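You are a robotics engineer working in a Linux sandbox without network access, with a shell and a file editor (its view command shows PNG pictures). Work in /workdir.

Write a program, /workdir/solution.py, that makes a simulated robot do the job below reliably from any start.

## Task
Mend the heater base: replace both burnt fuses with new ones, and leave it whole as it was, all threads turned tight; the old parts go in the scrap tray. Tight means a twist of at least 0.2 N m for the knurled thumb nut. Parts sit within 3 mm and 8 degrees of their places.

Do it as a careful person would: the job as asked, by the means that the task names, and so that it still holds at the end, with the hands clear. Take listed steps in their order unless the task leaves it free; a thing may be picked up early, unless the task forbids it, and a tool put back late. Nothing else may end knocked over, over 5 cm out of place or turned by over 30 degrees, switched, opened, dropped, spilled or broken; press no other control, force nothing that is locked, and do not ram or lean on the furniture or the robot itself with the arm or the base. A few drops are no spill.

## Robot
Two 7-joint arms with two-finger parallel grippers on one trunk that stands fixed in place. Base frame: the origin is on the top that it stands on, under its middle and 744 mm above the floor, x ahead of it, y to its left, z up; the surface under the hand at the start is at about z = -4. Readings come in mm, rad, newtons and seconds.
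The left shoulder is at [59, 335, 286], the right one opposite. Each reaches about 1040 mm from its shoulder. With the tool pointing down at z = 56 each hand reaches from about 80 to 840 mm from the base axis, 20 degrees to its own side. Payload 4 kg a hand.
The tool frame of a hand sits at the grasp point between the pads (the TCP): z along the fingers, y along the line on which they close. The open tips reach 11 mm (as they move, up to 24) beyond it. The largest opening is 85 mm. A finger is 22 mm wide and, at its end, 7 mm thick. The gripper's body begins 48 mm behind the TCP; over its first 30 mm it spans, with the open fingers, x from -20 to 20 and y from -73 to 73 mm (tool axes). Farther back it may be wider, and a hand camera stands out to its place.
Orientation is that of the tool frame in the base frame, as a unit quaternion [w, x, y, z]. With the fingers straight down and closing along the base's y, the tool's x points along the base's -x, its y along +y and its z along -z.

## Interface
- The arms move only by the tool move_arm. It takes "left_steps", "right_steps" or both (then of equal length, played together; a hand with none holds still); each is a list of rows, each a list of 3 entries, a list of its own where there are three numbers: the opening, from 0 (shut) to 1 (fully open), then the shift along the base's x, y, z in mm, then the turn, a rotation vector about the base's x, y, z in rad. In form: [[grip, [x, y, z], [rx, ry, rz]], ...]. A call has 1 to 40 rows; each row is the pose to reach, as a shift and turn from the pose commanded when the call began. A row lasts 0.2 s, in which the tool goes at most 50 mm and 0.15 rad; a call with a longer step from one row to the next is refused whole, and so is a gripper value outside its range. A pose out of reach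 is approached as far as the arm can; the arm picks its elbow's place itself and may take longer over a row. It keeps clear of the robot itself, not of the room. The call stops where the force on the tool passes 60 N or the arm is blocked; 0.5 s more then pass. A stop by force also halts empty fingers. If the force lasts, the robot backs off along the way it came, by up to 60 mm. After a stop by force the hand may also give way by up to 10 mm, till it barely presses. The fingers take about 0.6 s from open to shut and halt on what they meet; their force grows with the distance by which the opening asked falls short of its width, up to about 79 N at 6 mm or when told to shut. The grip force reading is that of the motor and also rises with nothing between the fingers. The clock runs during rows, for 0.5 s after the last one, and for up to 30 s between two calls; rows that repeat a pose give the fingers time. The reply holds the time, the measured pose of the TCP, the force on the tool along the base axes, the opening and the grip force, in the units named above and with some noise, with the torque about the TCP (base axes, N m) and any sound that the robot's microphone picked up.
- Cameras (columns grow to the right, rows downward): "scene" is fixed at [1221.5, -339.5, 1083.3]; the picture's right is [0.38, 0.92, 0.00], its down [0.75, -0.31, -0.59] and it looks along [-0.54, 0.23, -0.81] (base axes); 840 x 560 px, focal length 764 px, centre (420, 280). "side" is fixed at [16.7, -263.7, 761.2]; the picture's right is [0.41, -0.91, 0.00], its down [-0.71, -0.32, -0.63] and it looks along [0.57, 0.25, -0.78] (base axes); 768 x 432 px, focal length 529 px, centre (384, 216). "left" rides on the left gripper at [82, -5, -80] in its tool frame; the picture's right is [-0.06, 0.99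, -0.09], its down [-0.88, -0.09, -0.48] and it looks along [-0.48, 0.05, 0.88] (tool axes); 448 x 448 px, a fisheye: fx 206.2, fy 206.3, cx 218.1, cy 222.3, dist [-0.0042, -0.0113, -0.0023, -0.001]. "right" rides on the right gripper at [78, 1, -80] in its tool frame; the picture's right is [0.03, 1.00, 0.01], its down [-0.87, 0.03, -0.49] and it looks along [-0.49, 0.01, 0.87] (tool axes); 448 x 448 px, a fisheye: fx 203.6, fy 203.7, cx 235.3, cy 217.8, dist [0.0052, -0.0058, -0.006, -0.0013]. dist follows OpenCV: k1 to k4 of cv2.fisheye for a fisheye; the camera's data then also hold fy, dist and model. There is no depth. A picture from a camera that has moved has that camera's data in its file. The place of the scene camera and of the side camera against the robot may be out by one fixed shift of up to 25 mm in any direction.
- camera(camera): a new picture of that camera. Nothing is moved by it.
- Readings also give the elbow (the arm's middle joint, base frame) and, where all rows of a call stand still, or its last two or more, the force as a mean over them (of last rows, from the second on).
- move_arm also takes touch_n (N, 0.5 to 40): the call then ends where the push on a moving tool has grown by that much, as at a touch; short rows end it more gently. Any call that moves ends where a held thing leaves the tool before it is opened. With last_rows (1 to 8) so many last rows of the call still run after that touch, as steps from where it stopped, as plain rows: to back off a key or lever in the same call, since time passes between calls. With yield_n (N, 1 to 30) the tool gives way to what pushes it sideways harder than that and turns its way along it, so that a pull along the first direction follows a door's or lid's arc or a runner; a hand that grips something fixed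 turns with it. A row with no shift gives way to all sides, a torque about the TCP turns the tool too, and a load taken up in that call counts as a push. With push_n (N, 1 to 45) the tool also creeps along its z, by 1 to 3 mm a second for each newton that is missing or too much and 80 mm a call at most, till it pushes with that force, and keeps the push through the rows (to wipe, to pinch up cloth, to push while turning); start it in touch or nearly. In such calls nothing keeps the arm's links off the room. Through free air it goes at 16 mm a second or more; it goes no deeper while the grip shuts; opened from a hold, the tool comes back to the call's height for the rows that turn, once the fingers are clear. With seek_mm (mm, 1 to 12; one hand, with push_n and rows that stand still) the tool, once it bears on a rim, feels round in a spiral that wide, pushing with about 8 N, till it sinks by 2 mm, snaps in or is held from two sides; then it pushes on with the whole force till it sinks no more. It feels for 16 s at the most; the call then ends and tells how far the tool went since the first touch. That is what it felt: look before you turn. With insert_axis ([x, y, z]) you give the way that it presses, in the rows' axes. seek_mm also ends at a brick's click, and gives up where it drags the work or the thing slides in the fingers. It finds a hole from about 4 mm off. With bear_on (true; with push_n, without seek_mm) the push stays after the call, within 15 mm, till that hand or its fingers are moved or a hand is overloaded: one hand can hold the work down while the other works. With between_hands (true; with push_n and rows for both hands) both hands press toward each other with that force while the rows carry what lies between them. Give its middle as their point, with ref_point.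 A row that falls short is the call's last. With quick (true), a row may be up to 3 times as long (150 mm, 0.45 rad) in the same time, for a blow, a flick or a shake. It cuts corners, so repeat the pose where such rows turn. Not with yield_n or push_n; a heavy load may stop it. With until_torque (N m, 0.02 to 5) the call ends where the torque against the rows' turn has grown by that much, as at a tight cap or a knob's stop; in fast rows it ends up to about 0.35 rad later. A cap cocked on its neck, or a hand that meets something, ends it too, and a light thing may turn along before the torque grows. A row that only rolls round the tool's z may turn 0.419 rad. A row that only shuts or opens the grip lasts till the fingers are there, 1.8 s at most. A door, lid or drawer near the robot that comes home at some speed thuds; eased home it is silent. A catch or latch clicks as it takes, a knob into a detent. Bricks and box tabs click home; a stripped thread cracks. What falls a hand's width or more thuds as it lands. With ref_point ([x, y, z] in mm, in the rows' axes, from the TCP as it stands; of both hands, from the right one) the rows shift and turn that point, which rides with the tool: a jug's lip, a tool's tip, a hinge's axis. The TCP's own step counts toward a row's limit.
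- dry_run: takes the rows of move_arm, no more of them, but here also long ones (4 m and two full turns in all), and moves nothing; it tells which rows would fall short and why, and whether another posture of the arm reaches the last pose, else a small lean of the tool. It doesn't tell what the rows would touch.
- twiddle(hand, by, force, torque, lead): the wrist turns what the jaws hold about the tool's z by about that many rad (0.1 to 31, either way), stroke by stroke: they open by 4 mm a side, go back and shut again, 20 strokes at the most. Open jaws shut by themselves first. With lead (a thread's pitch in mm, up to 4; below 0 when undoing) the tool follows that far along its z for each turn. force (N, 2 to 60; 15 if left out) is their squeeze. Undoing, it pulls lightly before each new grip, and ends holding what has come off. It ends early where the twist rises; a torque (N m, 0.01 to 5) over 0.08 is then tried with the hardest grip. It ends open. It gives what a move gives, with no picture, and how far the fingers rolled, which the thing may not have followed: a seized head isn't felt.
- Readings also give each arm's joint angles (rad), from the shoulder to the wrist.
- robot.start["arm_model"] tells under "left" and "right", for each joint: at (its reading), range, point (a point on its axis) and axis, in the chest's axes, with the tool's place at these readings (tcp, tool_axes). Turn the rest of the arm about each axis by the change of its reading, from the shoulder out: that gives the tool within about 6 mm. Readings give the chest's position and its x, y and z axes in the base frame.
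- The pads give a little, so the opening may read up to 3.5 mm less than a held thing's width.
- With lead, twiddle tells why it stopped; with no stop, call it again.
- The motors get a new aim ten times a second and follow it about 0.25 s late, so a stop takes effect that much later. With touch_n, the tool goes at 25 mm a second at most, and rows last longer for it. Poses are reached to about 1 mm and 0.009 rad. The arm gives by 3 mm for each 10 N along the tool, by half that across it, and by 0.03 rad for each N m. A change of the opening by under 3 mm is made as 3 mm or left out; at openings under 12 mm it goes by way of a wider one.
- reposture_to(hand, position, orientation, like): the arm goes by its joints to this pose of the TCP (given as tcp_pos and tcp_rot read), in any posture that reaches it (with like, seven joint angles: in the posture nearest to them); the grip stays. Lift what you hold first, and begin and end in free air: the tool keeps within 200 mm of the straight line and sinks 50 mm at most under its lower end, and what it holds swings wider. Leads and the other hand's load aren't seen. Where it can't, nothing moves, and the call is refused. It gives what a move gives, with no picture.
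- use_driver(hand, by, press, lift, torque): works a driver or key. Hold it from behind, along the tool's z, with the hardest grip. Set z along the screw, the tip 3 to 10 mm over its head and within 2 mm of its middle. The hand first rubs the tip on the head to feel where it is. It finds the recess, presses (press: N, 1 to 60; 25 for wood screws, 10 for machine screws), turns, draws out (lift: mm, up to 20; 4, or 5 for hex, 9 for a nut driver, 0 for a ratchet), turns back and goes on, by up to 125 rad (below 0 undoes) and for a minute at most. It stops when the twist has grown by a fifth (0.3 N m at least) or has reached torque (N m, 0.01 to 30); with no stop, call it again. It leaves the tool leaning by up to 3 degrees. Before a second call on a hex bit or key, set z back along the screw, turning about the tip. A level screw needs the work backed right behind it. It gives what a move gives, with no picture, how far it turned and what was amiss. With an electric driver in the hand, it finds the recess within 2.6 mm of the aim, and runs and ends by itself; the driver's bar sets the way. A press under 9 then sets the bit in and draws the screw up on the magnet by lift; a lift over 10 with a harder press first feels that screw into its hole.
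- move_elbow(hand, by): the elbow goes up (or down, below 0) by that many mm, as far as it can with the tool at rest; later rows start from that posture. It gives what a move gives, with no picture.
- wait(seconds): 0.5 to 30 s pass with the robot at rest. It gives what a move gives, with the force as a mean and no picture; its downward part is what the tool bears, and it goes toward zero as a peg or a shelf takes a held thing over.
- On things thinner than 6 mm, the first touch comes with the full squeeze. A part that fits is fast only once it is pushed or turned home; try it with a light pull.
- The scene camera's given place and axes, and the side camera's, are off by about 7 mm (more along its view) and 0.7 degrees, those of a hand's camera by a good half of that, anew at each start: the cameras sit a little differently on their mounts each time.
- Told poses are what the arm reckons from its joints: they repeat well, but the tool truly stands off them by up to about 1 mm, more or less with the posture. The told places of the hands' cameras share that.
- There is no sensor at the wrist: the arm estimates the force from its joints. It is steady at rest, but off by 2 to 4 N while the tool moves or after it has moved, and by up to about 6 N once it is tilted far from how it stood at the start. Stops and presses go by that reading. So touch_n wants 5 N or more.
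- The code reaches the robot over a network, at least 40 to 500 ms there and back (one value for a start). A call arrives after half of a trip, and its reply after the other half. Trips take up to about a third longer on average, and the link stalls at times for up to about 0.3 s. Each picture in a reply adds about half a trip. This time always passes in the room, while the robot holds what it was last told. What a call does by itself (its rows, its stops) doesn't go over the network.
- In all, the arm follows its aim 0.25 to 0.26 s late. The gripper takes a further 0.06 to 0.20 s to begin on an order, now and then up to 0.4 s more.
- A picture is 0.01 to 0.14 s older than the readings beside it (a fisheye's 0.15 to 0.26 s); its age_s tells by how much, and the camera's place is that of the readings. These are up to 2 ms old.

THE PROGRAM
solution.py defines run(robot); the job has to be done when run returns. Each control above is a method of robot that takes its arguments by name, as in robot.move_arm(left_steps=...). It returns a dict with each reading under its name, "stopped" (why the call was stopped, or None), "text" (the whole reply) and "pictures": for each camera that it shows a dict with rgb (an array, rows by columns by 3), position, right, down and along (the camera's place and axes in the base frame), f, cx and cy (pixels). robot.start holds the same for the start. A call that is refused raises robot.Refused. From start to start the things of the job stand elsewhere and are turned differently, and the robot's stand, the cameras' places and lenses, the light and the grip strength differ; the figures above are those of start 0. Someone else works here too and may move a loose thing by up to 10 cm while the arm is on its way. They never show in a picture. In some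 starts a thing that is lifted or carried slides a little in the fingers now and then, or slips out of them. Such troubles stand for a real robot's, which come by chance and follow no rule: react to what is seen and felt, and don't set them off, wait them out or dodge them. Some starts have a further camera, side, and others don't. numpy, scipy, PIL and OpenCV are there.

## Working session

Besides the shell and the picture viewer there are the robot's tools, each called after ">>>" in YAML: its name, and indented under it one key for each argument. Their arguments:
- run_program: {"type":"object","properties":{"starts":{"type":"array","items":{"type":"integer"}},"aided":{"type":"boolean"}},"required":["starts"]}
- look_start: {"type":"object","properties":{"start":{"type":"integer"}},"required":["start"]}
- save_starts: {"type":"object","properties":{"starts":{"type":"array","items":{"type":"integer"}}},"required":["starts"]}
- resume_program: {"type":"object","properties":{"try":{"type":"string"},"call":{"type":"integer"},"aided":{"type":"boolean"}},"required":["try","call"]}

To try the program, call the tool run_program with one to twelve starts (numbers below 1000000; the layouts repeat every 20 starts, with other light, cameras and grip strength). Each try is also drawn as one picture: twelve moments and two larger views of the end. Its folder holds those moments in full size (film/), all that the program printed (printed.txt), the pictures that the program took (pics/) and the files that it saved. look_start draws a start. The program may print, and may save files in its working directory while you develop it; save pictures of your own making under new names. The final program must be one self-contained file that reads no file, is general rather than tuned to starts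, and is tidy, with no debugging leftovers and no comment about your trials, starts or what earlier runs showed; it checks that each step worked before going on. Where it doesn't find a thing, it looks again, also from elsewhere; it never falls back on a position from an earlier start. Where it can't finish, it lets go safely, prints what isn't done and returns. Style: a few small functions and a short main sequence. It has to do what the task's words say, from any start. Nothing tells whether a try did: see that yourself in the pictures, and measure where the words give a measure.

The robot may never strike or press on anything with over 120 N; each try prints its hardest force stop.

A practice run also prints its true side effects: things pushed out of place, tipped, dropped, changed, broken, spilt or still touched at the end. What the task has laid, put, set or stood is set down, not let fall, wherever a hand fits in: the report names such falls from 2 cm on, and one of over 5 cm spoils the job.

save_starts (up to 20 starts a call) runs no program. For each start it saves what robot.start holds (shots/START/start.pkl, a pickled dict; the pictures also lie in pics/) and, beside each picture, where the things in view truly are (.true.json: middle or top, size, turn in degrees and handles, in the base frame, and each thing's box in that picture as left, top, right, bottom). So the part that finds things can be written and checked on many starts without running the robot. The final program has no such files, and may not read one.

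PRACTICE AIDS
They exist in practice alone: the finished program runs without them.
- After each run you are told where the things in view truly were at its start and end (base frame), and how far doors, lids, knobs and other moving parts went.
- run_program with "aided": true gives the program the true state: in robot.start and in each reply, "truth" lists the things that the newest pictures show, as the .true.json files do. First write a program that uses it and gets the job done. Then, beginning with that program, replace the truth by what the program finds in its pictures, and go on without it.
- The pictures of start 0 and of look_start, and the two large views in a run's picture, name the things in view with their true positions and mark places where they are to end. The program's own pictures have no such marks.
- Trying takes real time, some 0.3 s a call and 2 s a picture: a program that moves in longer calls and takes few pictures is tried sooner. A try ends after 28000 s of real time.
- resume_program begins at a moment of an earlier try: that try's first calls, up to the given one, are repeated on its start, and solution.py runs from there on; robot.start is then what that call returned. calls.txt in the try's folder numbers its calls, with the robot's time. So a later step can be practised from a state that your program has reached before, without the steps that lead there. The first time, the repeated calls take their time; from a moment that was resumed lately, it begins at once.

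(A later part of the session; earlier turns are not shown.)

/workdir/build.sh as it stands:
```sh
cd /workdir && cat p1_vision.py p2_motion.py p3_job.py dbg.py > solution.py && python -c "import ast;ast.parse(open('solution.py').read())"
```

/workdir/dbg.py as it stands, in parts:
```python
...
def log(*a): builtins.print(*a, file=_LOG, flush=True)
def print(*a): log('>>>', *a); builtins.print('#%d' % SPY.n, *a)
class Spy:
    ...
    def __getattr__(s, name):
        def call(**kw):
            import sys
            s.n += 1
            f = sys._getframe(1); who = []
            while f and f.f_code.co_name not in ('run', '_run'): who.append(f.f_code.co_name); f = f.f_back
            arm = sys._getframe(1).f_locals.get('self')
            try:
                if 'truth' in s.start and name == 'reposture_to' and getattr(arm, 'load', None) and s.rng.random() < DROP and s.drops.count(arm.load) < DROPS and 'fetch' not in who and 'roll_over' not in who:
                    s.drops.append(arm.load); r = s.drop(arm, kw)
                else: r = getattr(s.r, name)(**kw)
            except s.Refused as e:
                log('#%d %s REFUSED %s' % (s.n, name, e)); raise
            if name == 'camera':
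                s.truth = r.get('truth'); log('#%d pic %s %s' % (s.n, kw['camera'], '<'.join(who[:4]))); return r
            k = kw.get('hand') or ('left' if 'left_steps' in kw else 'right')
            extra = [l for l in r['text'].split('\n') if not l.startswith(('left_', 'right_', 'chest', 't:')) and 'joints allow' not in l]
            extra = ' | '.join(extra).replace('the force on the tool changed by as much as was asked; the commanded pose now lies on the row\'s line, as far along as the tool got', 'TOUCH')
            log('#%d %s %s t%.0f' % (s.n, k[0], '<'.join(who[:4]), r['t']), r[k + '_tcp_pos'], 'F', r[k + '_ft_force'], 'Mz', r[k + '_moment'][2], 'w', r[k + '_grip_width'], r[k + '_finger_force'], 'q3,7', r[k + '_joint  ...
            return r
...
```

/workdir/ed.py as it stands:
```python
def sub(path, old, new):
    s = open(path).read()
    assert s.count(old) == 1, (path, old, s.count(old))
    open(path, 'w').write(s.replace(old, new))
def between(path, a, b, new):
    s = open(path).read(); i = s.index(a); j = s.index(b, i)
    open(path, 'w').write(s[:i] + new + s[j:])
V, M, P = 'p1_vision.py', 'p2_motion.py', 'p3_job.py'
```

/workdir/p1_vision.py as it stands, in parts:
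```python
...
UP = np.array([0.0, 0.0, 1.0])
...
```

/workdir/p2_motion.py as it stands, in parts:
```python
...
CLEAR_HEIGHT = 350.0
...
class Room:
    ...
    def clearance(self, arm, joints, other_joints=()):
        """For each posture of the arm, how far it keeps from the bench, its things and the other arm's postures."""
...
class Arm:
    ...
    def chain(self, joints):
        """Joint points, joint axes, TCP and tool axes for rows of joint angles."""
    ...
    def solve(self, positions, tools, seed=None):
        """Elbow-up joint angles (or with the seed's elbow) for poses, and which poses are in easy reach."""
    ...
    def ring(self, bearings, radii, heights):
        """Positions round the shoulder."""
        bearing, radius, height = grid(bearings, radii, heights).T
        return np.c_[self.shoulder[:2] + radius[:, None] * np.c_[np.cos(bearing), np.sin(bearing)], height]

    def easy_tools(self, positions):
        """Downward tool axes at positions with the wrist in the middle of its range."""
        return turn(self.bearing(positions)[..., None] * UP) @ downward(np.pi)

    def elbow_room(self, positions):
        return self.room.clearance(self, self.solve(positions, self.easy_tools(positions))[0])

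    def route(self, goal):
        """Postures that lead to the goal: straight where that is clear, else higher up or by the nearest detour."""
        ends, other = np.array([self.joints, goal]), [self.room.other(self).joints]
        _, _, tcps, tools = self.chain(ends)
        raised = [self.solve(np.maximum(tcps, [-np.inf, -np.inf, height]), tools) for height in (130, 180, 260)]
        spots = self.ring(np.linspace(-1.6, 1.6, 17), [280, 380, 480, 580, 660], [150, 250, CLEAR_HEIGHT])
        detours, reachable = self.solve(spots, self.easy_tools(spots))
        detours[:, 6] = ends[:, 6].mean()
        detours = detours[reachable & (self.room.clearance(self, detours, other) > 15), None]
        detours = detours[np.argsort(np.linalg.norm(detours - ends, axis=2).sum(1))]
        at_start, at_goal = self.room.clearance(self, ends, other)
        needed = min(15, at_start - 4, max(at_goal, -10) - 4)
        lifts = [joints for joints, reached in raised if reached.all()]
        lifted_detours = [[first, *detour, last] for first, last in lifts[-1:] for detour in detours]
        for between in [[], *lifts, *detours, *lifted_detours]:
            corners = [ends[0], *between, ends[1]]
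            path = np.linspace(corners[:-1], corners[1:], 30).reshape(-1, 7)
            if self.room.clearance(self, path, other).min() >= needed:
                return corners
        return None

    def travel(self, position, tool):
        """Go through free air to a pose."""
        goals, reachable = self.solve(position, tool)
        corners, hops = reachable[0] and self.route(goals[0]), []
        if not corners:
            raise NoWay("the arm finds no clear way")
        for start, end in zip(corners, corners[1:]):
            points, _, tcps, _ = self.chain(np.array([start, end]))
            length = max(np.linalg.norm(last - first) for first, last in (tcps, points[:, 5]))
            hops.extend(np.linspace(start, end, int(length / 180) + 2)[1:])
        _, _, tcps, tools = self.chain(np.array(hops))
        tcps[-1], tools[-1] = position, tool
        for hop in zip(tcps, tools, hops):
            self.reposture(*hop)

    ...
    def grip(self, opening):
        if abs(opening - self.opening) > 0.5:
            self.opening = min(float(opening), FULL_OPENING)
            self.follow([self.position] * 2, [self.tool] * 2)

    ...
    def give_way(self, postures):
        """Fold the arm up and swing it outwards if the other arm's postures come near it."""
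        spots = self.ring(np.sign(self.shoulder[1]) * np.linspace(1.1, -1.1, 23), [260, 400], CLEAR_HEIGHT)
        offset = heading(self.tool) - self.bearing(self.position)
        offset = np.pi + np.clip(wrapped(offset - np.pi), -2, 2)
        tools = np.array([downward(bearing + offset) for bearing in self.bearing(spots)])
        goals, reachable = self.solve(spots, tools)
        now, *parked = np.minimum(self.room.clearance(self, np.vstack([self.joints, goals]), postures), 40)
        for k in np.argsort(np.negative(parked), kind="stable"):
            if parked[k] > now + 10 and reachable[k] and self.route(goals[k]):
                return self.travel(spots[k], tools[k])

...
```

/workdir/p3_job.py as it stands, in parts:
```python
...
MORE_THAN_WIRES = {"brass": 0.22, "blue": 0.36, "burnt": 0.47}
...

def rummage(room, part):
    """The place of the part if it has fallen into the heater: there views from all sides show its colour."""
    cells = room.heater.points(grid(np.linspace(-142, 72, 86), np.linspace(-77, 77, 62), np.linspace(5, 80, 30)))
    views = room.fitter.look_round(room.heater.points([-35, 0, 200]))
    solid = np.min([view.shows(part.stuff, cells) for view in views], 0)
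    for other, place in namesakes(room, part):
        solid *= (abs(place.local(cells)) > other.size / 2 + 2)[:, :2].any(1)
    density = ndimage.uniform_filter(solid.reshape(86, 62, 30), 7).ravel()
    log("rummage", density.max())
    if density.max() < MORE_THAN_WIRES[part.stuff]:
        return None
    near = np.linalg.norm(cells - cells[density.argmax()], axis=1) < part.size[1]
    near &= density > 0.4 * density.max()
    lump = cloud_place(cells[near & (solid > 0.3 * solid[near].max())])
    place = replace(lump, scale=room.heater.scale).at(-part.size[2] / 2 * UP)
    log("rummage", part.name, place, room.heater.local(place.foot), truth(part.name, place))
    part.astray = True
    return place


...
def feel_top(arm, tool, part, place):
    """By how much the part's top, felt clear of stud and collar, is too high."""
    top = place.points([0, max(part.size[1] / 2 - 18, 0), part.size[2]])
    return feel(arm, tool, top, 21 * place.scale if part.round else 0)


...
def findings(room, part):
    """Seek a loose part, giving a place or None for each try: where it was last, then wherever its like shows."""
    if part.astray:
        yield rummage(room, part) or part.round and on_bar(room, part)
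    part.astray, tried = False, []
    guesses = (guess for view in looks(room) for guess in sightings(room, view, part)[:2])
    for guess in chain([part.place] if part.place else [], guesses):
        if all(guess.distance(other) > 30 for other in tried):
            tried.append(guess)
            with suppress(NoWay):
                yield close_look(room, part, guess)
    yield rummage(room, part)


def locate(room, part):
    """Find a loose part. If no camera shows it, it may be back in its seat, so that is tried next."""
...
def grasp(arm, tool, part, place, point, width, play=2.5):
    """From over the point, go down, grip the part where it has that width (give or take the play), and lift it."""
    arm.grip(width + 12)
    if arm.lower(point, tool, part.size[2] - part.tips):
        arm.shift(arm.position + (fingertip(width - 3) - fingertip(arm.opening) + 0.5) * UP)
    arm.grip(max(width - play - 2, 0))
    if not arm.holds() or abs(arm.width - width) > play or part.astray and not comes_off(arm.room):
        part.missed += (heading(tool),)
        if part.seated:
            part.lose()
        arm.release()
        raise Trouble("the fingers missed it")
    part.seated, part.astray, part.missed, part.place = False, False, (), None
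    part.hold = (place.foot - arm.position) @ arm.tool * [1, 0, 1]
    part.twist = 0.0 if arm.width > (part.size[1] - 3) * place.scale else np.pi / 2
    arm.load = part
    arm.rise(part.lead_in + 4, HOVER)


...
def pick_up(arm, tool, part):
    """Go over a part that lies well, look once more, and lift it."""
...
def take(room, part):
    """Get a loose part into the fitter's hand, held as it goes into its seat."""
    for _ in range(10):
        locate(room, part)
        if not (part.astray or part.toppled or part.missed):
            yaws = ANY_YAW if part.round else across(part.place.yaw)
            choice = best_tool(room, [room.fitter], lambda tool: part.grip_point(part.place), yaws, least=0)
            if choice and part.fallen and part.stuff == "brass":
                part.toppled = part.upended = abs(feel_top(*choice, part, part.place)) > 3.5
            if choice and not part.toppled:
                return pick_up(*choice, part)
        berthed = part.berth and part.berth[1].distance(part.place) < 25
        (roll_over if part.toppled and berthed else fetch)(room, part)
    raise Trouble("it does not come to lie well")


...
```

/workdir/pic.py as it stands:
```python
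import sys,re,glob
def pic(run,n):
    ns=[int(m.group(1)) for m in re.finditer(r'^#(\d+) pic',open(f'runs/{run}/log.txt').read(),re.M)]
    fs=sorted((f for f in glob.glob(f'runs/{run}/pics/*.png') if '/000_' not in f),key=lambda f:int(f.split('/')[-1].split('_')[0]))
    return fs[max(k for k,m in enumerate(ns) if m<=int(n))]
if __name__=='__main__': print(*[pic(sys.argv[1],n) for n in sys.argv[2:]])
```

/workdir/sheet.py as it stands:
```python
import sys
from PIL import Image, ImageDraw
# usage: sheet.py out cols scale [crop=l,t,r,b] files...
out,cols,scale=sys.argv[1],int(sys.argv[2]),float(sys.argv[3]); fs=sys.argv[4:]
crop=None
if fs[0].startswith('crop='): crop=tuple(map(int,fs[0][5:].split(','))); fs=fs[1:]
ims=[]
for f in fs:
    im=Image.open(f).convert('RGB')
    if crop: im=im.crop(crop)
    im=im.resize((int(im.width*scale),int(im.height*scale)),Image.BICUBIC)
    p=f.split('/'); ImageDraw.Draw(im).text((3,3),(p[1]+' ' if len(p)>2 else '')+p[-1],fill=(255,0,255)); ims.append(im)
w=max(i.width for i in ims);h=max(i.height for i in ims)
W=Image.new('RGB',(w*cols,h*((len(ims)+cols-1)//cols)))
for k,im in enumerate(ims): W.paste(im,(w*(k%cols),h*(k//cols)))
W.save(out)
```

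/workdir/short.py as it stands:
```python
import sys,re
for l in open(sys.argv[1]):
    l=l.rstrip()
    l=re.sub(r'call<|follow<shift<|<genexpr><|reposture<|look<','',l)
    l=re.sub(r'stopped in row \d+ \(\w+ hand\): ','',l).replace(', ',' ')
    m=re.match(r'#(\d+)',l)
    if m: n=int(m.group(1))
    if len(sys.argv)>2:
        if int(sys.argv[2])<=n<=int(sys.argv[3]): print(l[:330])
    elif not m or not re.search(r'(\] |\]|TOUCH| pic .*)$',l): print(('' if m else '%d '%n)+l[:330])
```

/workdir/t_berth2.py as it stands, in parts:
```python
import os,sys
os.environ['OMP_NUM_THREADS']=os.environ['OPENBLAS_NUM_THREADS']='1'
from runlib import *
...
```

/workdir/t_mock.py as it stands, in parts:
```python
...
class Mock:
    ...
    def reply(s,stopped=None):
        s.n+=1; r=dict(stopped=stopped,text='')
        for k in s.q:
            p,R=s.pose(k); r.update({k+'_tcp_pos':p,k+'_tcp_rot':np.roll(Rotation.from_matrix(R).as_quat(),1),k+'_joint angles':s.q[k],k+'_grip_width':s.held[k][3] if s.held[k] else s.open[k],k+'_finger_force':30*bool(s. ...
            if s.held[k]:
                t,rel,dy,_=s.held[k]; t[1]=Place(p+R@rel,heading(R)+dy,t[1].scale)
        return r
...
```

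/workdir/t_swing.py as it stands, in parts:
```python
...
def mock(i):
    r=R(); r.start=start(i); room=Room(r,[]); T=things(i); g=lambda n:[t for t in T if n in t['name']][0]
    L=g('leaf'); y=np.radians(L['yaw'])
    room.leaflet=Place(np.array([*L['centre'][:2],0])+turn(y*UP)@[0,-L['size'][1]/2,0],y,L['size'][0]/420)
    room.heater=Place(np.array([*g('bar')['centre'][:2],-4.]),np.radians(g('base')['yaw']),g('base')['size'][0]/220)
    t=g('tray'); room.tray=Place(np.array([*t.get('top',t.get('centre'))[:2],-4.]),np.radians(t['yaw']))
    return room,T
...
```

```bash
cd /workdir && python3 short.py runs/025_start119/log.txt | sed -n 1,2p | cut -c1-200; python3 short.py runs/025_start119/log.txt 349 402 | grep -v "genexpr\|fixed_views\|grip<" | cut -c1-150 | sed 's/F \[[^]]*\] Mz [-0-9.]*//' | cut -c1-120 | head -48
```

```text
8 <[248.5  248.24   0.  ] 262.2 0.950> <[188.13 -27.89   0.  ] 63.1 0.972> <[392.49 245.59   0.  ] 250.1 1.019>
29 <[253.28 248.06  -1.6 ] 262.0 0.974> [-3.07 -2.77 -4.58  0.   -0.   -0.  ] <[396.15 245.04   0.  ] 249.6 1.005> ERR [-0.72  0.06] -0 tilt 0
#349 l follow<rise<release t822 [269.3 -141.9 73.3]  w 66.4 0.1 q3,7 [0.271 -2.47]
>>> clamp bar: the fingers missed it
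#350 l follow<rise<free_hands t824 [269.7 -142.4 128.5]  w 66.4 0.1 q3,7 [0.284 -2.423]
#351 l travel<give_way t827 [242.8 -155.8 198.5]  w 66.4 0.1 q3,7 [0.195 -2.347]
#352 l travel<give_way t829 [198.7 -155.9 273.9]  w 66.4 0.0 q3,7 [0.112 -2.272]
#353 l travel<give_way t830 [142.0 -137.1 349.9]  w 66.4 0.1 q3,7 [0.035 -2.199]
#354 l travel<give_way t833 [364.3 34.4 359.8]  w 66.4 0.0 q3,7 [0.003 -2.147]
#355 l travel<give_way t836 [428.0 277.3 362.9]  w 66.4 0.0 q3,7 [0.056 -2.086]
#356 l travel<give_way t839 [341.7 478.2 359.7]  w 66.4 0.1 q3,7 [0.258 -2.032]
#357 l travel<give_way t842 [178.2 567.0 350.0]  w 66.4 0.0 q3,7 [0.042 -1.988]
#358 r travel<approach t844 [306.9 -182.9 224.0]  w 0.0 27.1 q3,7 [-0.133 -0.564]
#359 r travel<approach t847 [244.0 -143.3 118.3]  w 0.0 26.8 q3,7 [-0.028 -0.286]
#360 pic right close_findings<locate
close clamp bar <[ 285.28 -116.77   -1.6 ] -108.8 0.974> 0.43 ERR [-2.72  5.23] -1 tilt 90 patch ERR [-2.51 -0.91] -1 ti
fetch left [ 285.54 -122.77   23.89] cost 4.1 yaw -101 pitch 0.00 width 25 [373.    84.27   2.56]
#365 r travel<give_way t862 [327.8 -295.3 128.7]  w 0.0 27.2 q3,7 [0.024 -0.26]
#366 r travel<give_way t865 [299.5 -470.6 138.9]  w 0.0 27.3 q3,7 [0.01 -0.274]
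#367 r travel<give_way t868 [165.3 -594.9 149.9]  w 0.0 26.9 q3,7 [0.04 -0.265]
#368 r travel<give_way t870 [219.4 -575.8 245.3]  w 0.0 27.5 q3,7 [-0.035 -0.283]
#369 r travel<give_way t872 [245.3 -519.8 349.6]  w 0.0 27.6 q3,7 [-0.016 -0.279]
#370 l travel<approach t875 [306.5 492.7 328.9]  w 66.4 0.1 q3,7 [-0.201 -1.824]
#371 l travel<approach t878 [383.5 348.9 305.2]  w 66.4 0.0 q3,7 [-0.122 -1.698]
#372 l travel<approach t881 [373.0 172.1 278.7]  w 66.4 0.1 q3,7 [-0.014 -1.543]
#373 l travel<approach t883 [265.7 15.8 250.1]  w 66.4 0.1 q3,7 [0.009 -1.382]
#374 l travel<approach t885 [283.8 -60.0 173.7]  w 66.4 0.1 q3,7 [-0.017 -1.086]
#375 l travel<approach t887 [285.5 -122.9 77.8]  w 66.4 0.1 q3,7 [-0.007 -0.775]
#381 l follow<rise<grasp t899 [285.9 -123.0 79.6]  w 11.2 29.1 q3,7 [-0.005 -0.78]
#384 r travel<give_way t904 [181.6 -565.6 349.8]  w 0.0 27.3 q3,7 [0.021 -0.29]
#385 l travel<approach t908 [400.0 -132.0 78.7]  w 11.2 28.8 q3,7 [-0.019 0.422]
#390 l follow<rise<release t918 [400.1 -131.4 78.3]  w 22.4 0.0 q3,7 [-0.031 0.424]
#391 l travel<give_way t920 [337.2 -67.8 181.1]  w 22.4 0.0 q3,7 [-0.059 0.407]
#392 l travel<give_way t922 [265.6 15.7 250.1]  w 22.4 0.1 q3,7 [-0.04 0.433]
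#393 l travel<give_way t925 [373.3 172.6 278.5]  w 22.4 0.1 q3,7 [0.0 0.44]
#394 l travel<give_way t927 [384.1 349.4 305.0]  w 22.4 0.1 q3,7 [0.131 0.459]
#395 l travel<give_way t930 [306.8 492.8 328.8]  w 22.4 0.1 q3,7 [0.017 0.454]
#396 l travel<give_way t932 [178.3 566.8 349.8]  w 22.4 0.2 q3,7 [0.038 0.449]
#399 l travel<give_way t938 [241.7 692.5 349.9]  w 22.4 0.1 q3,7 [-0.009 0.449]
#400 pic right looks<findings
#401 pic right looks<findings
```

```bash
cd /workdir && cat > tmp_e.py <<'E'
from ed import *
between(M,"    def route(","    def travel(",'''    def ways(self, ends, other):
        """Lists of postures to pass between two ends: none, the ends at another height, detours, or both."""
        tcps, tools = self.chain(ends)[2:]
        heights = [*(np.maximum(tcps[:, 2], least) for least in (130, 180, 260)), np.minimum(tcps[:, 2], 130)]
        levels = [self.solve(np.c_[tcps[:, :2], height], tools) for height in heights]
        levels = [joints for joints, reached in levels if reached.all()]
        yield from [[], *levels]
        spots = self.ring(np.linspace(-1.6, 1.6, 17), [280, 380, 480, 580, 660], [150, 250, CLEAR_HEIGHT])
        detours, reachable = self.solve(spots, self.easy_tools(spots))
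        detours[:, 6] = ends[:, 6].mean()
        detours = detours[reachable & (self.room.clearance(self, detours, other) > 15), None]
        detours = detours[np.argsort(np.linalg.norm(detours - ends, axis=2).sum(1))]
        yield from detours
        yield from ([first, *detour, last] for first, last in levels[-2:] for detour in detours)

    def route(self, goal):
        """Postures that lead to the goal: the first way that is well clear, else the one that is clearest."""
        ends, other = np.array([self.joints, goal]), [self.room.other(self).joints]
        at_start, at_goal = self.room.clearance(self, ends, other)
        best, most = None, 0
        for between in self.ways(ends, other):
            corners = [ends[0], *between, ends[1]]
            least = self.room.clearance(self, np.linspace(corners[:-1], corners[1:], 30).reshape(-1, 7), other).min()
            if least >= min(15, at_start - 4, max(at_goal, -10) - 4):
                return corners
            if least > most:
                best, most = corners, least
        return best

''')
sub(P,"    arm.grip(width + 12)\n","    arm.grip(max(width + 12, 1.25 * width))\n")
sub(P,'''            if choice and part.fallen and part.stuff == "brass":
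                part.toppled = part.upended = abs(feel_top(*choice, part, part.place)) > 3.5
            if choice and not part.toppled:
                return pick_up(*choice, part)
''','''            with suppress(NoWay):
                if choice and part.fallen and part.stuff == "brass":
                    part.toppled = part.upended = abs(feel_top(*choice, part, part.place)) > 3.5
                if choice and not part.toppled:
                    return pick_up(*choice, part)
''')
E
python3 tmp_e.py && rm tmp_e.py; cat > t_trap.py <<'E'
import os,time
os.environ['OMP_NUM_THREADS']=os.environ['OPENBLAS_NUM_THREADS']='1'
from t_swing import *
def put(a,p):
    q=a.solve(p,a.easy_tools(p))[0][0]; a.reply=dict(a.reply); a.reply[a.side+'_joint angles']=q
def one(i):
    room,T=mock(i); out=[]
    for a in room.arms:
        o=room.other(a); put(o,o.ring([np.sign(o.shoulder[1])*1.1],[260],[350])[0])
        spots=a.ring(np.linspace(1.1,-1.1,12),[260,400],CLEAR_HEIGHT); spots=spots[a.elbow_room(spots)>0]
        g=room.heater.foot+130*UP; q,ok=a.solve(g,a.easy_tools(g)); bad=[]; t=time.time()
        if not ok[0]: continue
        for s in spots:
            put(a,s)
            if not a.route(q[0]): bad.append(s[:2].round().tolist())
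        out.append('%s %d/%d %s %.0fs'%(a.side[0],len(bad),len(spots),bad[:2],time.time()-t))
    return '%d: '%i+' | '.join(out)
import multiprocessing as mp
with mp.Pool(os.cpu_count()) as P: print(*P.map(one,range(20)),sep='\n')
E
timeout 550 python3 t_trap.py
```

```text
0: l 0/8 [] 0s | r 0/24 [] 1s
1: l 0/24 [] 1s | r 0/11 [] 0s
2: l 0/24 [] 1s | r 0/12 [] 0s
3: l 0/24 [] 1s | r 0/8 [] 0s
4: l 0/24 [] 1s | r 0/9 [] 0s
5: l 0/24 [] 1s | r 0/6 [] 0s
6: l 0/24 [] 1s | r 0/11 [] 0s
7: l 0/24 [] 1s | r 0/11 [] 0s
8: l 0/24 [] 1s | r 0/9 [] 0s
9: l 0/24 [] 1s | r 0/24 [] 1s
10: l 0/24 [] 1s | r 1/13 [[179.0, -567.0]] 2s
11: l 0/24 [] 1s | r 1/11 [[181.0, -566.0]] 1s
12: l 0/7 [] 0s | r 0/24 [] 1s
13: l 0/24 [] 1s | r 0/9 [] 0s
14: r 0/24 [] 1s
15: l 0/24 [] 1s | r 0/20 [] 3s
16: l 0/24 [] 1s | r 0/8 [] 0s
17: l 0/24 [] 1s | r 0/24 [] 2s
18: l 0/24 [] 1s | r 0/24 [] 1s
19: r 1/9 [[182.0, -565.0]] 1s
```

```bash
cd /workdir && cat > tmp_e.py <<'E'
from ed import *
between(M,"    def ways(","        spots = self.ring(np.linspace(-1.6",'''    def ways(self, ends, other):
        """Lists of postures to pass between two ends: none, the ends lifted, a detour, or both."""
        tcps, tools = self.chain(ends)[2:]
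        lifts = [self.solve(np.maximum(tcps, [-np.inf, -np.inf, height]), tools) for height in (130, 180, 260)]
        lifts = [joints for joints, reached in lifts if reached.all()]
        yield from [[], *lifts]
''')
sub(M,"levels[-2:]","lifts[-1:]")
sub(M,"""        goals, reachable = self.solve(spots, tools)
        now,""","""        goals, reachable = self.solve(spots, tools)
        reachable &= np.minimum.accumulate(self.elbow_room(spots).reshape(-1, 2)[::-1])[::-1].ravel() > 0
        now,""")
sub(M,'"""Fold the arm up and swing it outwards if the other arm\'s postures come near it."""','"""If the other arm\'s postures come near, fold this one up and swing it outwards as far as it is free to."""')
E
python3 tmp_e.py && rm tmp_e.py; sed -i 's/spots=spots\[a.elbow_room(spots)>0\]/spots=spots[np.minimum.accumulate(a.elbow_room(spots).reshape(-1,2)[::-1])[::-1].ravel()>0]/' t_trap.py; timeout 250 python3 t_trap.py | tr '\n' ';' | sed 's/ \[\] [0-9]s//g'; echo;  sh build.sh && timeout 300 python3 t_mock.py $(for i in $(seq 0 19); do echo -n "$i:5 "; done) 2>&1 | cut -c1-120 | awk '{printf "%s;", $0} END{print ""}' | tr -s ' ' | sed 's/calls //g; s/carry //g'; python3 pic.py 025_start103 539 541 543; python3 short.py runs/025_start103/log.txt 536 545 | grep -E "pic|rumm"
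```

```text
0: l 0/6 | r 0/24;1: l 0/24 | r 0/0;2: l 0/24 | r 0/0;3: l 0/24 | r 0/0;4: l 0/24 | r 0/0;5: l 0/24 | r 0/0;6: l 0/24 | r 0/0;7: l 0/24 | r 0/0;8: l 0/24 | r 0/0;9: l 0/24 | r 0/24;10: l 0/24 | r 1/1 [[179.0, -567.0]] 1s;11: l 0/24 | r 1/1 [[181.0, -566.0]] 1s;12: l 0/6 | r 0/24;13: l 0/24 | r 0/0;14: r 0/24;15: l 0/24 | r 0/15;16: l 0/24 | r 0/0;17: l 0/24 | r 0/24;18: l 0/24 | r 0/24;19: r 1/1 [[182.0, -565.0]] 1s;
0:5 r 220 2012 worst 1@82 ;1:5 l 229 2221 worst 2@88 ;2:5 l 259 2906 worst 1@87 ;3:5 r 233 1971 worst -0@154 ;4:5 r 226 1872 worst 2@100 ;5:5 r 257 2718 worst 2@89 ;6:5 r 221 1856 worst 2@86 ;7:5 l 231 2046 worst 2@174 ;8:5 l 255 2323 worst -1@92 ;9:5 l 232 2220 worst 2@117 ;10:5 r 249 2398 worst 1@86 ;11:5 r 225 2047 worst -1@88 ;12:5 r 232 2258 worst 2@174 ;13:5 l 223 2076 worst 0@108 ;14:5 r 251 2137 worst 2@85 ;15:5 r 280 3612 worst -8@65 ;16:5 l 253 2146 worst 2@104 ;17:5 r 240 2352 worst 1@87 ;18:5 l 244 2254 worst 2@119 ;19:5 r 272 4455 worst 2@164 ;
runs/025_start103/pics/587_right.png runs/025_start103/pics/589_right.png runs/025_start103/pics/591_right.png
#539 pic right look_round<rummage<findings
#541 pic right look_round<rummage<findings
#543 pic right look_round<rummage<findings
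rummage 0.3172915
#545 pic right close_findings<locate
```

```bash
cd /workdir && sed -i 's/a.ring(np.linspace(1.1,-1.1,12)/a.ring(np.sign(a.shoulder[1])*np.linspace(1.1,-1.1,12)/' t_trap.py; timeout 250 python3 t_trap.py | tr '\n' ';' | sed 's/ \[\] [0-9]s//g'; python3 sheet.py tmp/s.png 3 2 crop=110,50,360,300 $(python3 pic.py 025_start103 539 541 543)
```

```text
0: l 0/6 | r 0/24;1: l 0/24 | r 0/11;2: l 0/24 | r 0/12;3: l 0/24 | r 0/6;4: l 0/24 | r 0/9;5: l 0/24 | r 0/6;6: l 0/24 | r 0/11;7: l 0/24 | r 0/11;8: l 0/24 | r 0/9;9: l 0/24 | r 0/24;10: l 0/24 | r 0/12;11: l 0/24 | r 0/10;12: l 0/6 | r 0/24;13: l 0/24 | r 0/9;14: r 0/24;15: l 0/24 | r 0/17;16: l 0/24 | r 0/5;17: l 0/24 | r 0/24;18: l 0/24 | r 0/24;19: r 0/8;
```

View /workdir/tmp/s.png

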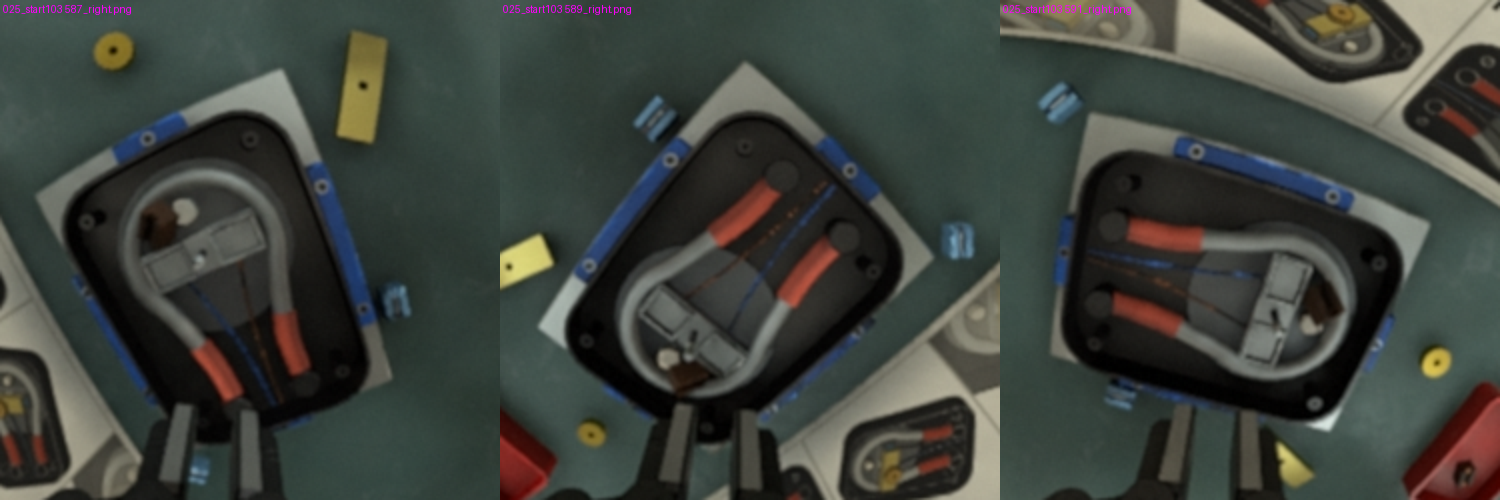

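```bash
cd /workdir && cat > tmp_e.py <<'E'
from ed import *
sub(P,"def rummage(room, part):","def rummage(room, part, least):")
sub(P,"if density.max() < MORE_THAN_WIRES[part.stuff]:","if density.max() < least:")
sub(P,"yield rummage(room, part) or part.round","yield rummage(room, part, MORE_THAN_WIRES[part.stuff]) or part.round")
sub(P,"    yield rummage(room, part)\n","    yield rummage(room, part, MORE_THAN_WIRES[part.stuff] / 2.5)\n")
E
python3 tmp_e.py && rm tmp_e.py; sed -i 's/^DROP, DROPS, SEED = .*/DROP, DROPS, SEED = 0.5, 1, 2/' dbg.py; sh build.sh; mkdir -p old025 && cp p?_*.py old025/; python3 -m pyflakes --version 2>&1 | head -1
```

```text
python3.13: No module named pyflakes
```

>>> run_program:
  starts: [119,111,103,100,112]
  aided: true

```text
start 119: the program ran to its end; ended at 1667 s after 755 calls; force stops 0; side effects: none; picture: runs/026_start119/film.png
truly, at the start (base frame, mm): clamp bar middle [254.0, 248.0, 44.0], turned -98.0 degrees; new fuse middle [264.0, 438.0, 7.0], turned 16.0 degrees; new fuse middle [223.0, 574.0, 7.0], turned 78.0 degrees; knurled thumb nut middle [254.0, 248.0, 57.0], turned -98.0 degrees; burnt fuse middle [277.0, 245.0, 38.0], turned -98.0 degrees; scrap tray top [194.0, -27.0, 3.0], turned -114.0 degrees; leaflet middle [478.0, 228.0, 123.0], turned -110.0 degrees; scrap tray middle [194.0, -27.0, 14.0], turned -114.0 degrees; coffee maker heater base middle [259.0, 282.0, 38.0], turned -98.0 degrees
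truly, at the end (base frame, mm): clamp bar middle [253.0, 248.0, 44.0], turned -98.0 degrees; new fuse middle [277.0, 244.0, 39.0], turned 82.0 degrees; new fuse middle [230.0, 251.0, 38.0], turned -98.0 degrees; knurled thumb nut middle [254.0, 248.0, 57.0], turned 88.0 degrees; burnt fuse middle [215.0, -32.0, 11.0], turned -139.0 degrees; burnt fuse middle [179.0, -14.0, 14.0], turned -120.0 degrees; scrap tray top [194.0, -27.0, 3.0], turned -114.0 degrees; coffee maker heater base middle [259.0, 282.0, 38.0], turned -98.0 degrees; leaflet middle [478.0, 228.0, 123.0], turned -110.0 degrees; scrap tray middle [194.0, -27.0, 14.0], turned -114.0 degrees
#137 thumb nut: it slipped out of the fingers
#159 thumb nut: it is back in its seat
#197 clamp bar: it slipped out of the fingers
#209 clamp bar: the arm fell short of a pose
#210 clamp bar: stopped in row 5 (right hand): the held thing left the tool; the commanded pose is now the measured one
#272 burnt fuse: it slipped out of the fingers
#331 burnt fuse: it slipped out of the fingers
#343 burnt fuse: the arm fell short of a pose
#344 burnt fuse: the arm fell short of a pose
#359 burnt fuse: the fingers missed it
#455 new fuse: it slipped out of the fingers
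#534 new fuse: it slipped out of the fingers

start 111: the program ran to its end; ended at 1879 s after 1004 calls; force stops 0; side effects: none; picture: runs/026_start111/film.png
truly, at the start (base frame, mm): clamp bar middle [232.0, 56.0, 49.0], turned -122.0 degrees; new fuse middle [393.0, 223.0, 9.0], turned -70.0 degrees; new fuse middle [387.0, 61.0, 9.0], turned -74.0 degrees; knurled thumb nut middle [232.0, 56.0, 65.0], turned -164.0 degrees; scrap tray top [95.0, -122.0, 4.0], turned -157.0 degrees; leaflet middle [495.0, -42.0, 140.0], turned -123.0 degrees; coffee maker heater base middle [251.0, 88.0, 42.0], turned -122.0 degrees; scrap tray middle [95.0, -122.0, 15.0], turned -157.0 degrees
truly, at the end (base frame, mm): clamp bar middle [231.0, 57.0, 49.0], turned 58.0 degrees; new fuse middle [210.0, 70.0, 43.0], turned -122.0 degrees; new fuse middle [253.0, 43.0, 42.0], turned -122.0 degrees; knurled thumb nut middle [231.0, 56.0, 63.0], turned -169.0 degrees; burnt fuse middle [91.0, -91.0, 16.0], turned 0.0 degrees; burnt fuse middle [106.0, -139.0, 13.0], turned -30.0 degrees; scrap tray top [95.0, -122.0, 4.0], turned -157.0 degrees; coffee maker heater base middle [251.0, 87.0, 42.0], turned -122.0 degrees; leaflet middle [495.0, -42.0, 140.0], turned -123.0 degrees; scrap tray middle [95.0, -122.0, 15.0], turned -157.0 degrees
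#139 thumb nut: it slipped out of the fingers
#300 clamp bar: it slipped out of the fingers
#438 burnt fuse: it slipped out of the fingers
#467 burnt fuse: it is not seen where it lay
#478 burnt fuse: the fingers missed it
#489 burnt fuse: the fingers missed it
#550 burnt fuse: it slipped out of the fingers
#565 burnt fuse: the fingers missed it
#632 new fuse: it slipped out of the fingers
#790 new fuse: it slipped out of the fingers
#805 new fuse: the fingers missed it

start 103: the program ran to its end; ended at 1394 s after 714 calls; force stops 0; side effects: none; picture: runs/026_start103/film.png
truly, at the start (base frame, mm): clamp bar middle [428.0, 23.0, 46.0], turned -174.0 degrees; new fuse middle [508.0, 146.0, 8.0], turned -86.0 degrees; new fuse middle [620.0, -56.0, 8.0], turned -34.0 degrees; knurled thumb nut middle [428.0, 23.0, 60.0], turned -40.0 degrees; burnt fuse middle [426.0, 47.0, 40.0], turned -174.0 degrees; scrap tray top [156.0, 77.0, 4.0], turned 179.0 degrees; leaflet middle [495.0, -209.0, 135.0], turned -176.0 degrees; coffee maker heater base middle [462.0, 27.0, 39.0], turned -174.0 degrees; scrap tray middle [156.0, 77.0, 15.0], turned 179.0 degrees
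truly, at the end (base frame, mm): clamp bar middle [427.0, 23.0, 46.0], turned -174.0 degrees; new fuse middle [425.0, 47.0, 40.0], turned 6.0 degrees; new fuse middle [430.0, 0.0, 40.0], turned 6.0 degrees; knurled thumb nut middle [428.0, 24.0, 59.0], turned -52.0 degrees; burnt fuse middle [153.0, 55.0, 12.0], turned -150.0 degrees; burnt fuse middle [155.0, 102.0, 12.0], turned -150.0 degrees; scrap tray top [156.0, 77.0, 4.0], turned 179.0 degrees; coffee maker heater base middle [462.0, 27.0, 39.0], turned -174.0 degrees; leaflet middle [495.0, -209.0, 135.0], turned -176.0 degrees; scrap tray middle [156.0, 77.0, 15.0], turned 179.0 degrees
#139 thumb nut: it slipped out of the fingers
#160 thumb nut: it is back in its seat
#197 clamp bar: it slipped out of the fingers
#203 clamp bar: it is back in its seat
#235 burnt fuse: it slipped out of the fingers
#400 burnt fuse: it slipped out of the fingers
#505 new fuse: it slipped out of the fingers

start 100: the program ran to its end; ended at 1418 s after 726 calls; force stops 0; side effects: none; picture: runs/026_start100/film.png
truly, at the start (base frame, mm): clamp bar middle [567.0, 16.0, 41.0], turned 0.0 degrees; new fuse middle [234.0, -56.0, 4.0], turned 105.0 degrees; new fuse middle [418.0, 138.0, 4.0], turned 160.0 degrees; knurled thumb nut middle [567.0, 16.0, 55.0], turned -109.0 degrees; scrap tray top [807.0, -125.0, -1.0], turned 21.0 degrees; leaflet middle [557.0, 295.0, 135.0], turned 4.0 degrees; coffee maker heater base middle [533.0, 16.0, 34.0], turned 0.0 degrees
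truly, at the end (base frame, mm): clamp bar middle [566.0, 16.0, 41.0], turned 0.0 degrees; new fuse middle [234.0, -56.0, 4.0], turned 105.0 degrees; new fuse middle [418.0, 138.0, 4.0], turned 160.0 degrees; knurled thumb nut middle [599.0, -46.0, 23.0], turned -169.0 degrees; scrap tray top [807.0, -125.0, -1.0], turned 21.0 degrees; coffee maker heater base middle [533.0, 16.0, 34.0], turned 0.0 degrees; scrap tray middle [807.0, -125.0, 10.0], turned 21.0 degrees; leaflet middle [557.0, 295.0, 135.0], turned 4.0 degrees
#142 thumb nut: it slipped out of the fingers
#157 thumb nut: the fingers missed it
#172 thumb nut: the fingers missed it
#187 thumb nut: the fingers missed it
#356 thumb nut: the fingers missed it
#480 thumb nut: the fingers missed it
#603 thumb nut: the fingers missed it
#619 thumb nut: the fingers missed it
#635 thumb nut: the fingers missed it
#650 thumb nut: the fingers missed it
#666 thumb nut: the fingers missed it
#681 thumb nut: the fingers missed it
#696 thumb nut: the fingers missed it
#711 thumb nut: the fingers missed it
#726 thumb nut: the fingers missed it
#726 stopped, as the thumb nut could not be moved; not done: set_aside thumb nut, set_aside clamp bar, scrap burnt fuse, scrap burnt fuse, insert new fuse, insert new fuse, insert clamp bar, screw_on thumb nut

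start 112: the program ran to its end; ended at 2025 s after 1148 calls; force stops 0; side effects: cm base was pushed out of place; picture: runs/026_start112/film.png
truly, at the start (base frame, mm): clamp bar middle [476.0, -21.0, 42.0], turned -7.0 degrees; new fuse middle [193.0, 118.0, 1.0], turned -55.0 degrees; new fuse middle [221.0, 11.0, 1.0], turned 89.0 degrees; knurled thumb nut middle [476.0, -21.0, 56.0], turned -7.0 degrees; scrap tray top [725.0, -144.0, -4.0], turned 11.0 degrees; coffee maker heater base middle [439.0, -17.0, 35.0], turned -7.0 degrees; leaflet middle [595.0, 226.0, 120.0], turned 3.0 degrees
truly, at the end (base frame, mm): clamp bar middle [568.0, -204.0, -2.0], turned -95.0 degrees; new fuse middle [376.0, -180.0, 1.0], turned -37.0 degrees; new fuse middle [221.0, 11.0, 1.0], turned 89.0 degrees; knurled thumb nut middle [472.0, -180.0, 0.0], turned -167.0 degrees; burnt fuse middle [723.0, -112.0, 5.0], turned -90.0 degrees; burnt fuse middle [738.0, -165.0, 5.0], turned -60.0 degrees; scrap tray top [725.0, -144.0, -4.0], turned 11.0 degrees; coffee maker heater base middle [478.0, -21.0, 46.0], turned -7.0 degrees; scrap tray middle [725.0, -144.0, 7.0], turned 11.0 degrees; leaflet middle [595.0, 226.0, 120.0], turned 3.0 degrees
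#140 thumb nut: it slipped out of the fingers
#161 thumb nut: it is back in its seat
#198 clamp bar: it slipped out of the fingers
#214 clamp bar: it slipped out of the fingers
#230 clamp bar: the fingers missed it
#244 clamp bar: stopped in row 3 (right hand): the held thing left the tool; the commanded pose is now the measured one
#263 clamp bar: it slipped out of the fingers
#364 burnt fuse: the fingers missed it
#382 burnt fuse: the fingers missed it
#398 burnt fuse: the fingers missed it
#414 burnt fuse: the fingers missed it
#432 burnt fuse: the fingers missed it
#448 burnt fuse: the fingers missed it
#464 burnt fuse: the fingers missed it
#480 burnt fuse: the fingers missed it
#496 burnt fuse: the fingers missed it
#514 burnt fuse: the fingers missed it
#530 burnt fuse: the fingers missed it
#566 burnt fuse: it slipped out of the fingers
#581 burnt fuse: the fingers missed it
#599 burnt fuse: the fingers missed it
#661 burnt fuse: the fingers missed it
#698 burnt fuse: it slipped out of the fingers
#747 new fuse: it slipped out of the fingers
#776 new fuse: it did not go into its seat
#805 new fuse: it did not go into its seat
#833 new fuse: it did not go into its seat
#861 new fuse: it did not go into its seat
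#889 new fuse: it did not go into its seat
#917 new fuse: it did not go into its seat
#945 new fuse: it did not go into its seat
#973 new fuse: it did not go into its seat
#1001 new fuse: it did not go into its seat
#1029 new fuse: it did not go into its seat
#1056 new fuse: it did not go into its seat
#1084 new fuse: it did not go into its seat
#1112 new fuse: it did not go into its seat
#1139 new fuse: it did not go into its seat
#1139 stopped, as the new fuse could not be moved; not done: insert new fuse, insert new fuse, insert clamp bar, screw_on thumb nut
```

```bash
cd /workdir; python3 short.py runs/026_start112/log.txt 198 264 | grep -v "genexpr\|fixed_views\|travel<approach\| pic \|holds<\|^rummage [0-9]" | sed 's/Mz [-0-9.]*//; s/q3,7.*\]//' | cut -c1-135; python3 short.py runs/026_start119/log.txt 203 211 | grep -v "genexpr\|fixed_views\|travel<approach\| pic \|holds<" | sed 's/Mz [-0-9.]*//; s/q3,7.*\]//' | cut -c1-135
```

```text
>>> clamp bar: it slipped out of the fingers
rummage clamp bar <[538.7  -17.63  15.09] 173.6 1.064> [58.34 10.53 22.18] ERR [-1.3   2.37] 1 tilt 49
fetch right [522.46 -20.72  42.35] cost 17.2 yaw -525 pitch 0.00 width 76 [43.51  5.87 26.18]
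#206 r follow<grip<grasp t449 [522.0 -20.5 96.9] F [1.1 -0.2 1.0]  w 85.2 0.1 
#210 r follow<grip<grasp t456 [522.1 -27.6 47.1] F [-5.2 -12.9 13.2]  w 57.6 16.9 
#211 r comes_off t458 [521.3 -29.1 48.2] F [-2.4 -12.5 3.7]  w 54.9 17.1 
lift test 0.29 0.07
#213 r follow<rise<grasp t459 [523.4 -29.3 58.4] F [0.3 -3.0 -0.4]  w 53.7 1.4  the held thing left the tool; the commanded pose is now
>>> clamp bar: it slipped out of the fingers
#215 r follow<rise<free_hands t462 [522.4 -27.6 113.4] F [1.0 -0.9 0.4]  w 53.1 0.1 
rummage clamp bar <[531.38 -18.08  15.6 ] 176.9 1.064> [51.55  9.31 22.66] ERR [ 0.38 -0.08] -0 tilt 36
fetch right [518.28 -21.    41.94] cost 16.3 yaw -521 pitch 0.00 width 78 [39.63  5.16 25.8 ]
#223 r follow<grip<grasp t491 [518.3 -21.5 97.0] F [0.2 0.0 2.3]  w 85.2 0.0 
#227 r follow<grip<grasp t497 [519.1 -27.2 47.3] F [-3.8 -12.1 13.9]  w 56.7 16.0 
#229 r follow<grip<release t501 [518.3 -30.0 48.9] F [0.8 0.3 1.0]  w 68.1 0.1 
#230 r follow<rise<release t503 [517.7 -21.4 96.6] F [1.6 -0.6 0.0]  w 68.1 0.0 
>>> clamp bar: the fingers missed it
#231 r follow<rise<free_hands t505 [518.1 -21.0 152.0] F [1.4 -1.1 1.0]  w 68.1 0.0 
rummage clamp bar <[539.42 -18.03  15.07] 173.5 1.064> [59.05 10.23 22.16] ERR [-0.58  1.97] 1 tilt 49
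fetch right [522.82 -21.01  42.72] cost 21.4 yaw -525 pitch 0.00 width 77 [43.87  5.64 26.54]
#239 r follow<grip<grasp t534 [522.7 -21.4 97.4] F [-0.5 -0.4 0.8]  w 84.9 0.0 
#243 r follow<grip<grasp t541 [522.3 -27.2 47.4] F [-2.6 -11.0 12.4]  w 58.5 18.1 
#244 r comes_off t543 [522.5 -28.4 49.4] F [-0.7 -3.7 5.6]  w 56.4 5.1  the held thing left the tool; the commanded pose is now the mea
>>> clamp bar: the held thing left the tool; the commanded pose is now the measured one
#245 r follow<grip<release t545 [522.9 -28.5 49.1] F [0.2 -1.3 3.4]  w 67.5 0.0 
#246 r follow<rise<release t546 [522.0 -27.2 104.2] F [1.4 -0.4 0.2]  w 67.5 0.1 
#247 r follow<rise<free_hands t548 [522.4 -26.8 159.2] F [-0.3 0.4 0.4]  w 67.5 0.1 
rummage clamp bar <[539.2  -12.29  14.87] 173.9 1.064> [58.22 15.57 21.97] ERR [-0.8   2.71] 1 tilt 47
fetch right [522.79 -15.85  42.53] cost 20.9 yaw -524 pitch 0.00 width 77 [43.28 10.45 26.36]
#255 r follow<grip<grasp t577 [522.6 -16.4 97.4] F [0.4 -0.4 1.4]  w 85.2 0.1 
#259 r follow<grip<grasp t584 [524.4 -26.0 48.2] F [-4.1 -16.7 14.5]  w 60.0 22.8 
#260 r comes_off t585 [524.3 -26.7 49.0] F [-1.1 -15.1 4.2]  w 58.5 16.3 
lift test 0.31 0.04
#262 r follow<rise<grasp t587 [525.4 -28.5 64.2] F [0.3 -2.6 0.5]  w 53.7 1.1  the held thing left the tool; the commanded pose is now 
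>>> clamp bar: it slipped out of the fingers
#264 r follow<rise<free_hands t590 [525.0 -27.7 119.3] F [0.6 0.3 0.3]  w 53.7 0.0 
rummage 0.99937916
rummage clamp bar <[231.53 218.81  28.84] -86.5 0.973> [ 33.09 -18.38  31.39] ERR [-0.47 -1.19] 2 tilt 14
fetch right [231.73 218.72  50.57] cost 11.4 yaw -379 pitch 0.00 width 61 [ 33.16 -18.16  30.09]
#205 r follow<grip<grasp t510 [231.7 218.6 105.3] F [-0.4 -0.1 -0.4]  w 76.8 0.0 
#209 r follow<grip<grasp t518 [239.8 219.2 58.4] F [6.1 -2.1 12.3]  w 38.8 8.6 
>>> clamp bar: the arm fell short of a pose
#210 r follow<rise<free_hands t519 [231.4 218.3 71.8] F [0.1 -0.2 -1.0]  w 39.6 0.0  the held thing left the tool; the commanded pose i
>>> clamp bar: the held thing left the tool; the commanded pose is now the measured one
#211 r follow<rise<free_hands t522 [231.2 218.4 127.8] F [0.0 0.7 -0.4]  w 39.6 0.0 
```

```bash
cd /workdir && cat > t_fetch.py <<'E'
import glob,re,collections
R=collections.defaultdict(list)
for f in sorted(glob.glob('runs/02[2-6]_*/log.txt')):
    L=open(f).read().split('\n')
    for i,l in enumerate(L):
        m=re.match(r'fetch \w+ \[.*?\] cost ([\d.]+) yaw \S+ pitch (\S+) width (\d+)',l)
        if m and L[i-1].startswith('rummage'):
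            nxt=next((x for x in L[i:] if x.startswith('>>>') or 'set_aside' in x and 'release' in x),'>>>')
            R[L[i-1].split()[1]].append('%s%.0f/%s'%('-' if nxt.startswith('>>>') else '+',float(m.group(1)),m.group(3)))
for k,v in R.items(): print(k,' '.join(sorted(v,key=lambda s:float(s[1:].split('/')[0]))))
E
python3 t_fetch.py; python3 short.py runs/026_start112/log.txt | awk '$1>=264 && $1<=372' | grep -v "rummage [0-9]" | cut -c1-130
```

```text
clamp -4/27 -4/25 -4/25 -4/25 -5/25 -5/28 -6/26 -7/25 -8/33 -8/25 -9/28 -9/25 -11/61 -12/39 -16/25 -16/78 -17/76 -19/34 -21/77 -21/77 -23/25 -26/47 -26/64 -28/25 -28/45 -28/64 -28/81 -29/56 -33/62 -34/25 -34/35 -36/62 -37/55
burnt -3/18 -3/18 -4/18 -4/18 -4/22 -4/22 -4/23 -5/24 -8/18 -8/22 -9/21 -10/18 -11/18 -11/21 -12/20 -12/23 -13/18 -13/25 -13/20 -15/23 -15/19 -16/18 -17/18 -17/20 -18/19 -19/21 -19/22 -20/18 -20/20 -21/23 -21/22 -22/21 -22/18 -22/18 -23/22 -24/18 -24/19 -25/18 -25/22 -26/18 -27/25 -27/18 -28/25 -29/18 -31/20 -31/21 -32/18 -32/24 -33/22 -33/21 -33/19 -34/19 -35/20 -35/18 -35/20 -35/23 -36/20 -37/23 -38/18 -38/21 -38/24 -39/20 -40/19 -42/21 -44/22 -47/27 -49/24 -50/18 -50/19 -51/23 -51/28 -51/18 -53/20 -55/28 -56/19 -56/23 -57/23 -57/19 -58/19 -60/22 -60/24 -60/20 -60/23 -60/19 -62/18 -62/23 -63/21 -64/22 -64/22 -66/24 -66/22 -68/20
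new -4/24 -4/27 -5/18 -5/18 -8/22 -10/18 -13/18 -15/20 -17/26 -20/18 -24/24 -29/23 -30/22 -32/42 -33/23 -36/26 -39/26 -40/23 -43/23 -47/30 -48/25 -50/31 -51/23 -51/44 -52/25 -54/30
thumb -4/26 -4/26 -4/26 -5/26 -7/26 -7/26 -7/26 -7/26 -10/26 -10/26 -13/26 -13/26 -14/26 -18/26 -26/26 -27/26 -27/26 -28/26 -28/26 -31/26 -31/26 -32/26 -33/26 -33/26 -34/26 -34/26 -34/26 -35/26 -36/26 -36/26 -36/26 -38/26 -38/26 -38/26 -38/26 -40/26 -41/26 -41/26 -42/26 -57/26 -98/26
270 rummage clamp bar <[545.38 -17.57  22.37] 174.0 1.064> [64.56 11.32 29.02] ERR [-0.62  4.43] -14 tilt 99
270 fetch right [542.01 -23.78  59.53] cost 7.9 yaw -449 pitch 0.00 width 25 [62.1   5.15 42.34]
278 lift test 0.46 0.32
289 close clamp bar <[626.38 -18.72  -8.5 ] 142.8 1.064> 0.45 ERR [-8.62 -1.72] -0 tilt 90 patch ERR [-2.35 -3.64] -0 tilt 90
293 fetch right [632.66 -20.65  16.99] cost 4.1 yaw -481 pitch 0.00 width 25 [146.41  17.97   2.34]
311 close clamp bar <[ 567.39 -203.05   -8.5 ] 68.6 1.064> 0.14 ERR [-5.61  0.95] -14 tilt 90 patch ERR [-3.62  0.09] -0 tilt 90
311 roll right [ 567.55 -212.98    8.94] 86.02331802915307
326 close clamp bar <[ 568.97 -187.55   -8.5 ] -95.5 1.064> 1.0 ERR [-0.03 -0.55] 0 tilt 0 patch ERR [-0.84 -0.89] 1 tilt 0
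331 feel 0.0
335 again clamp bar <[ 568.65 -187.03   -8.5 ] -95.6 1.064> 0.97 ERR [-0.35 -0.03] 0 tilt 0
355 heater [ 5.89 -0.75] 0.14
364 >>> burnt fuse: the fingers missed it
370 rummage burnt fuse <[495.98 -97.92  27.21] -128.3 1.064> [ 27.21 -69.12  33.57] ERR [-3.02 -1.92] 59 tilt 98
370 fetch right [491.8  -85.94  57.5 ] cost 8.9 yaw -242 pitch 0.00 width 21 [ 21.99 -58.39  40.43]
```

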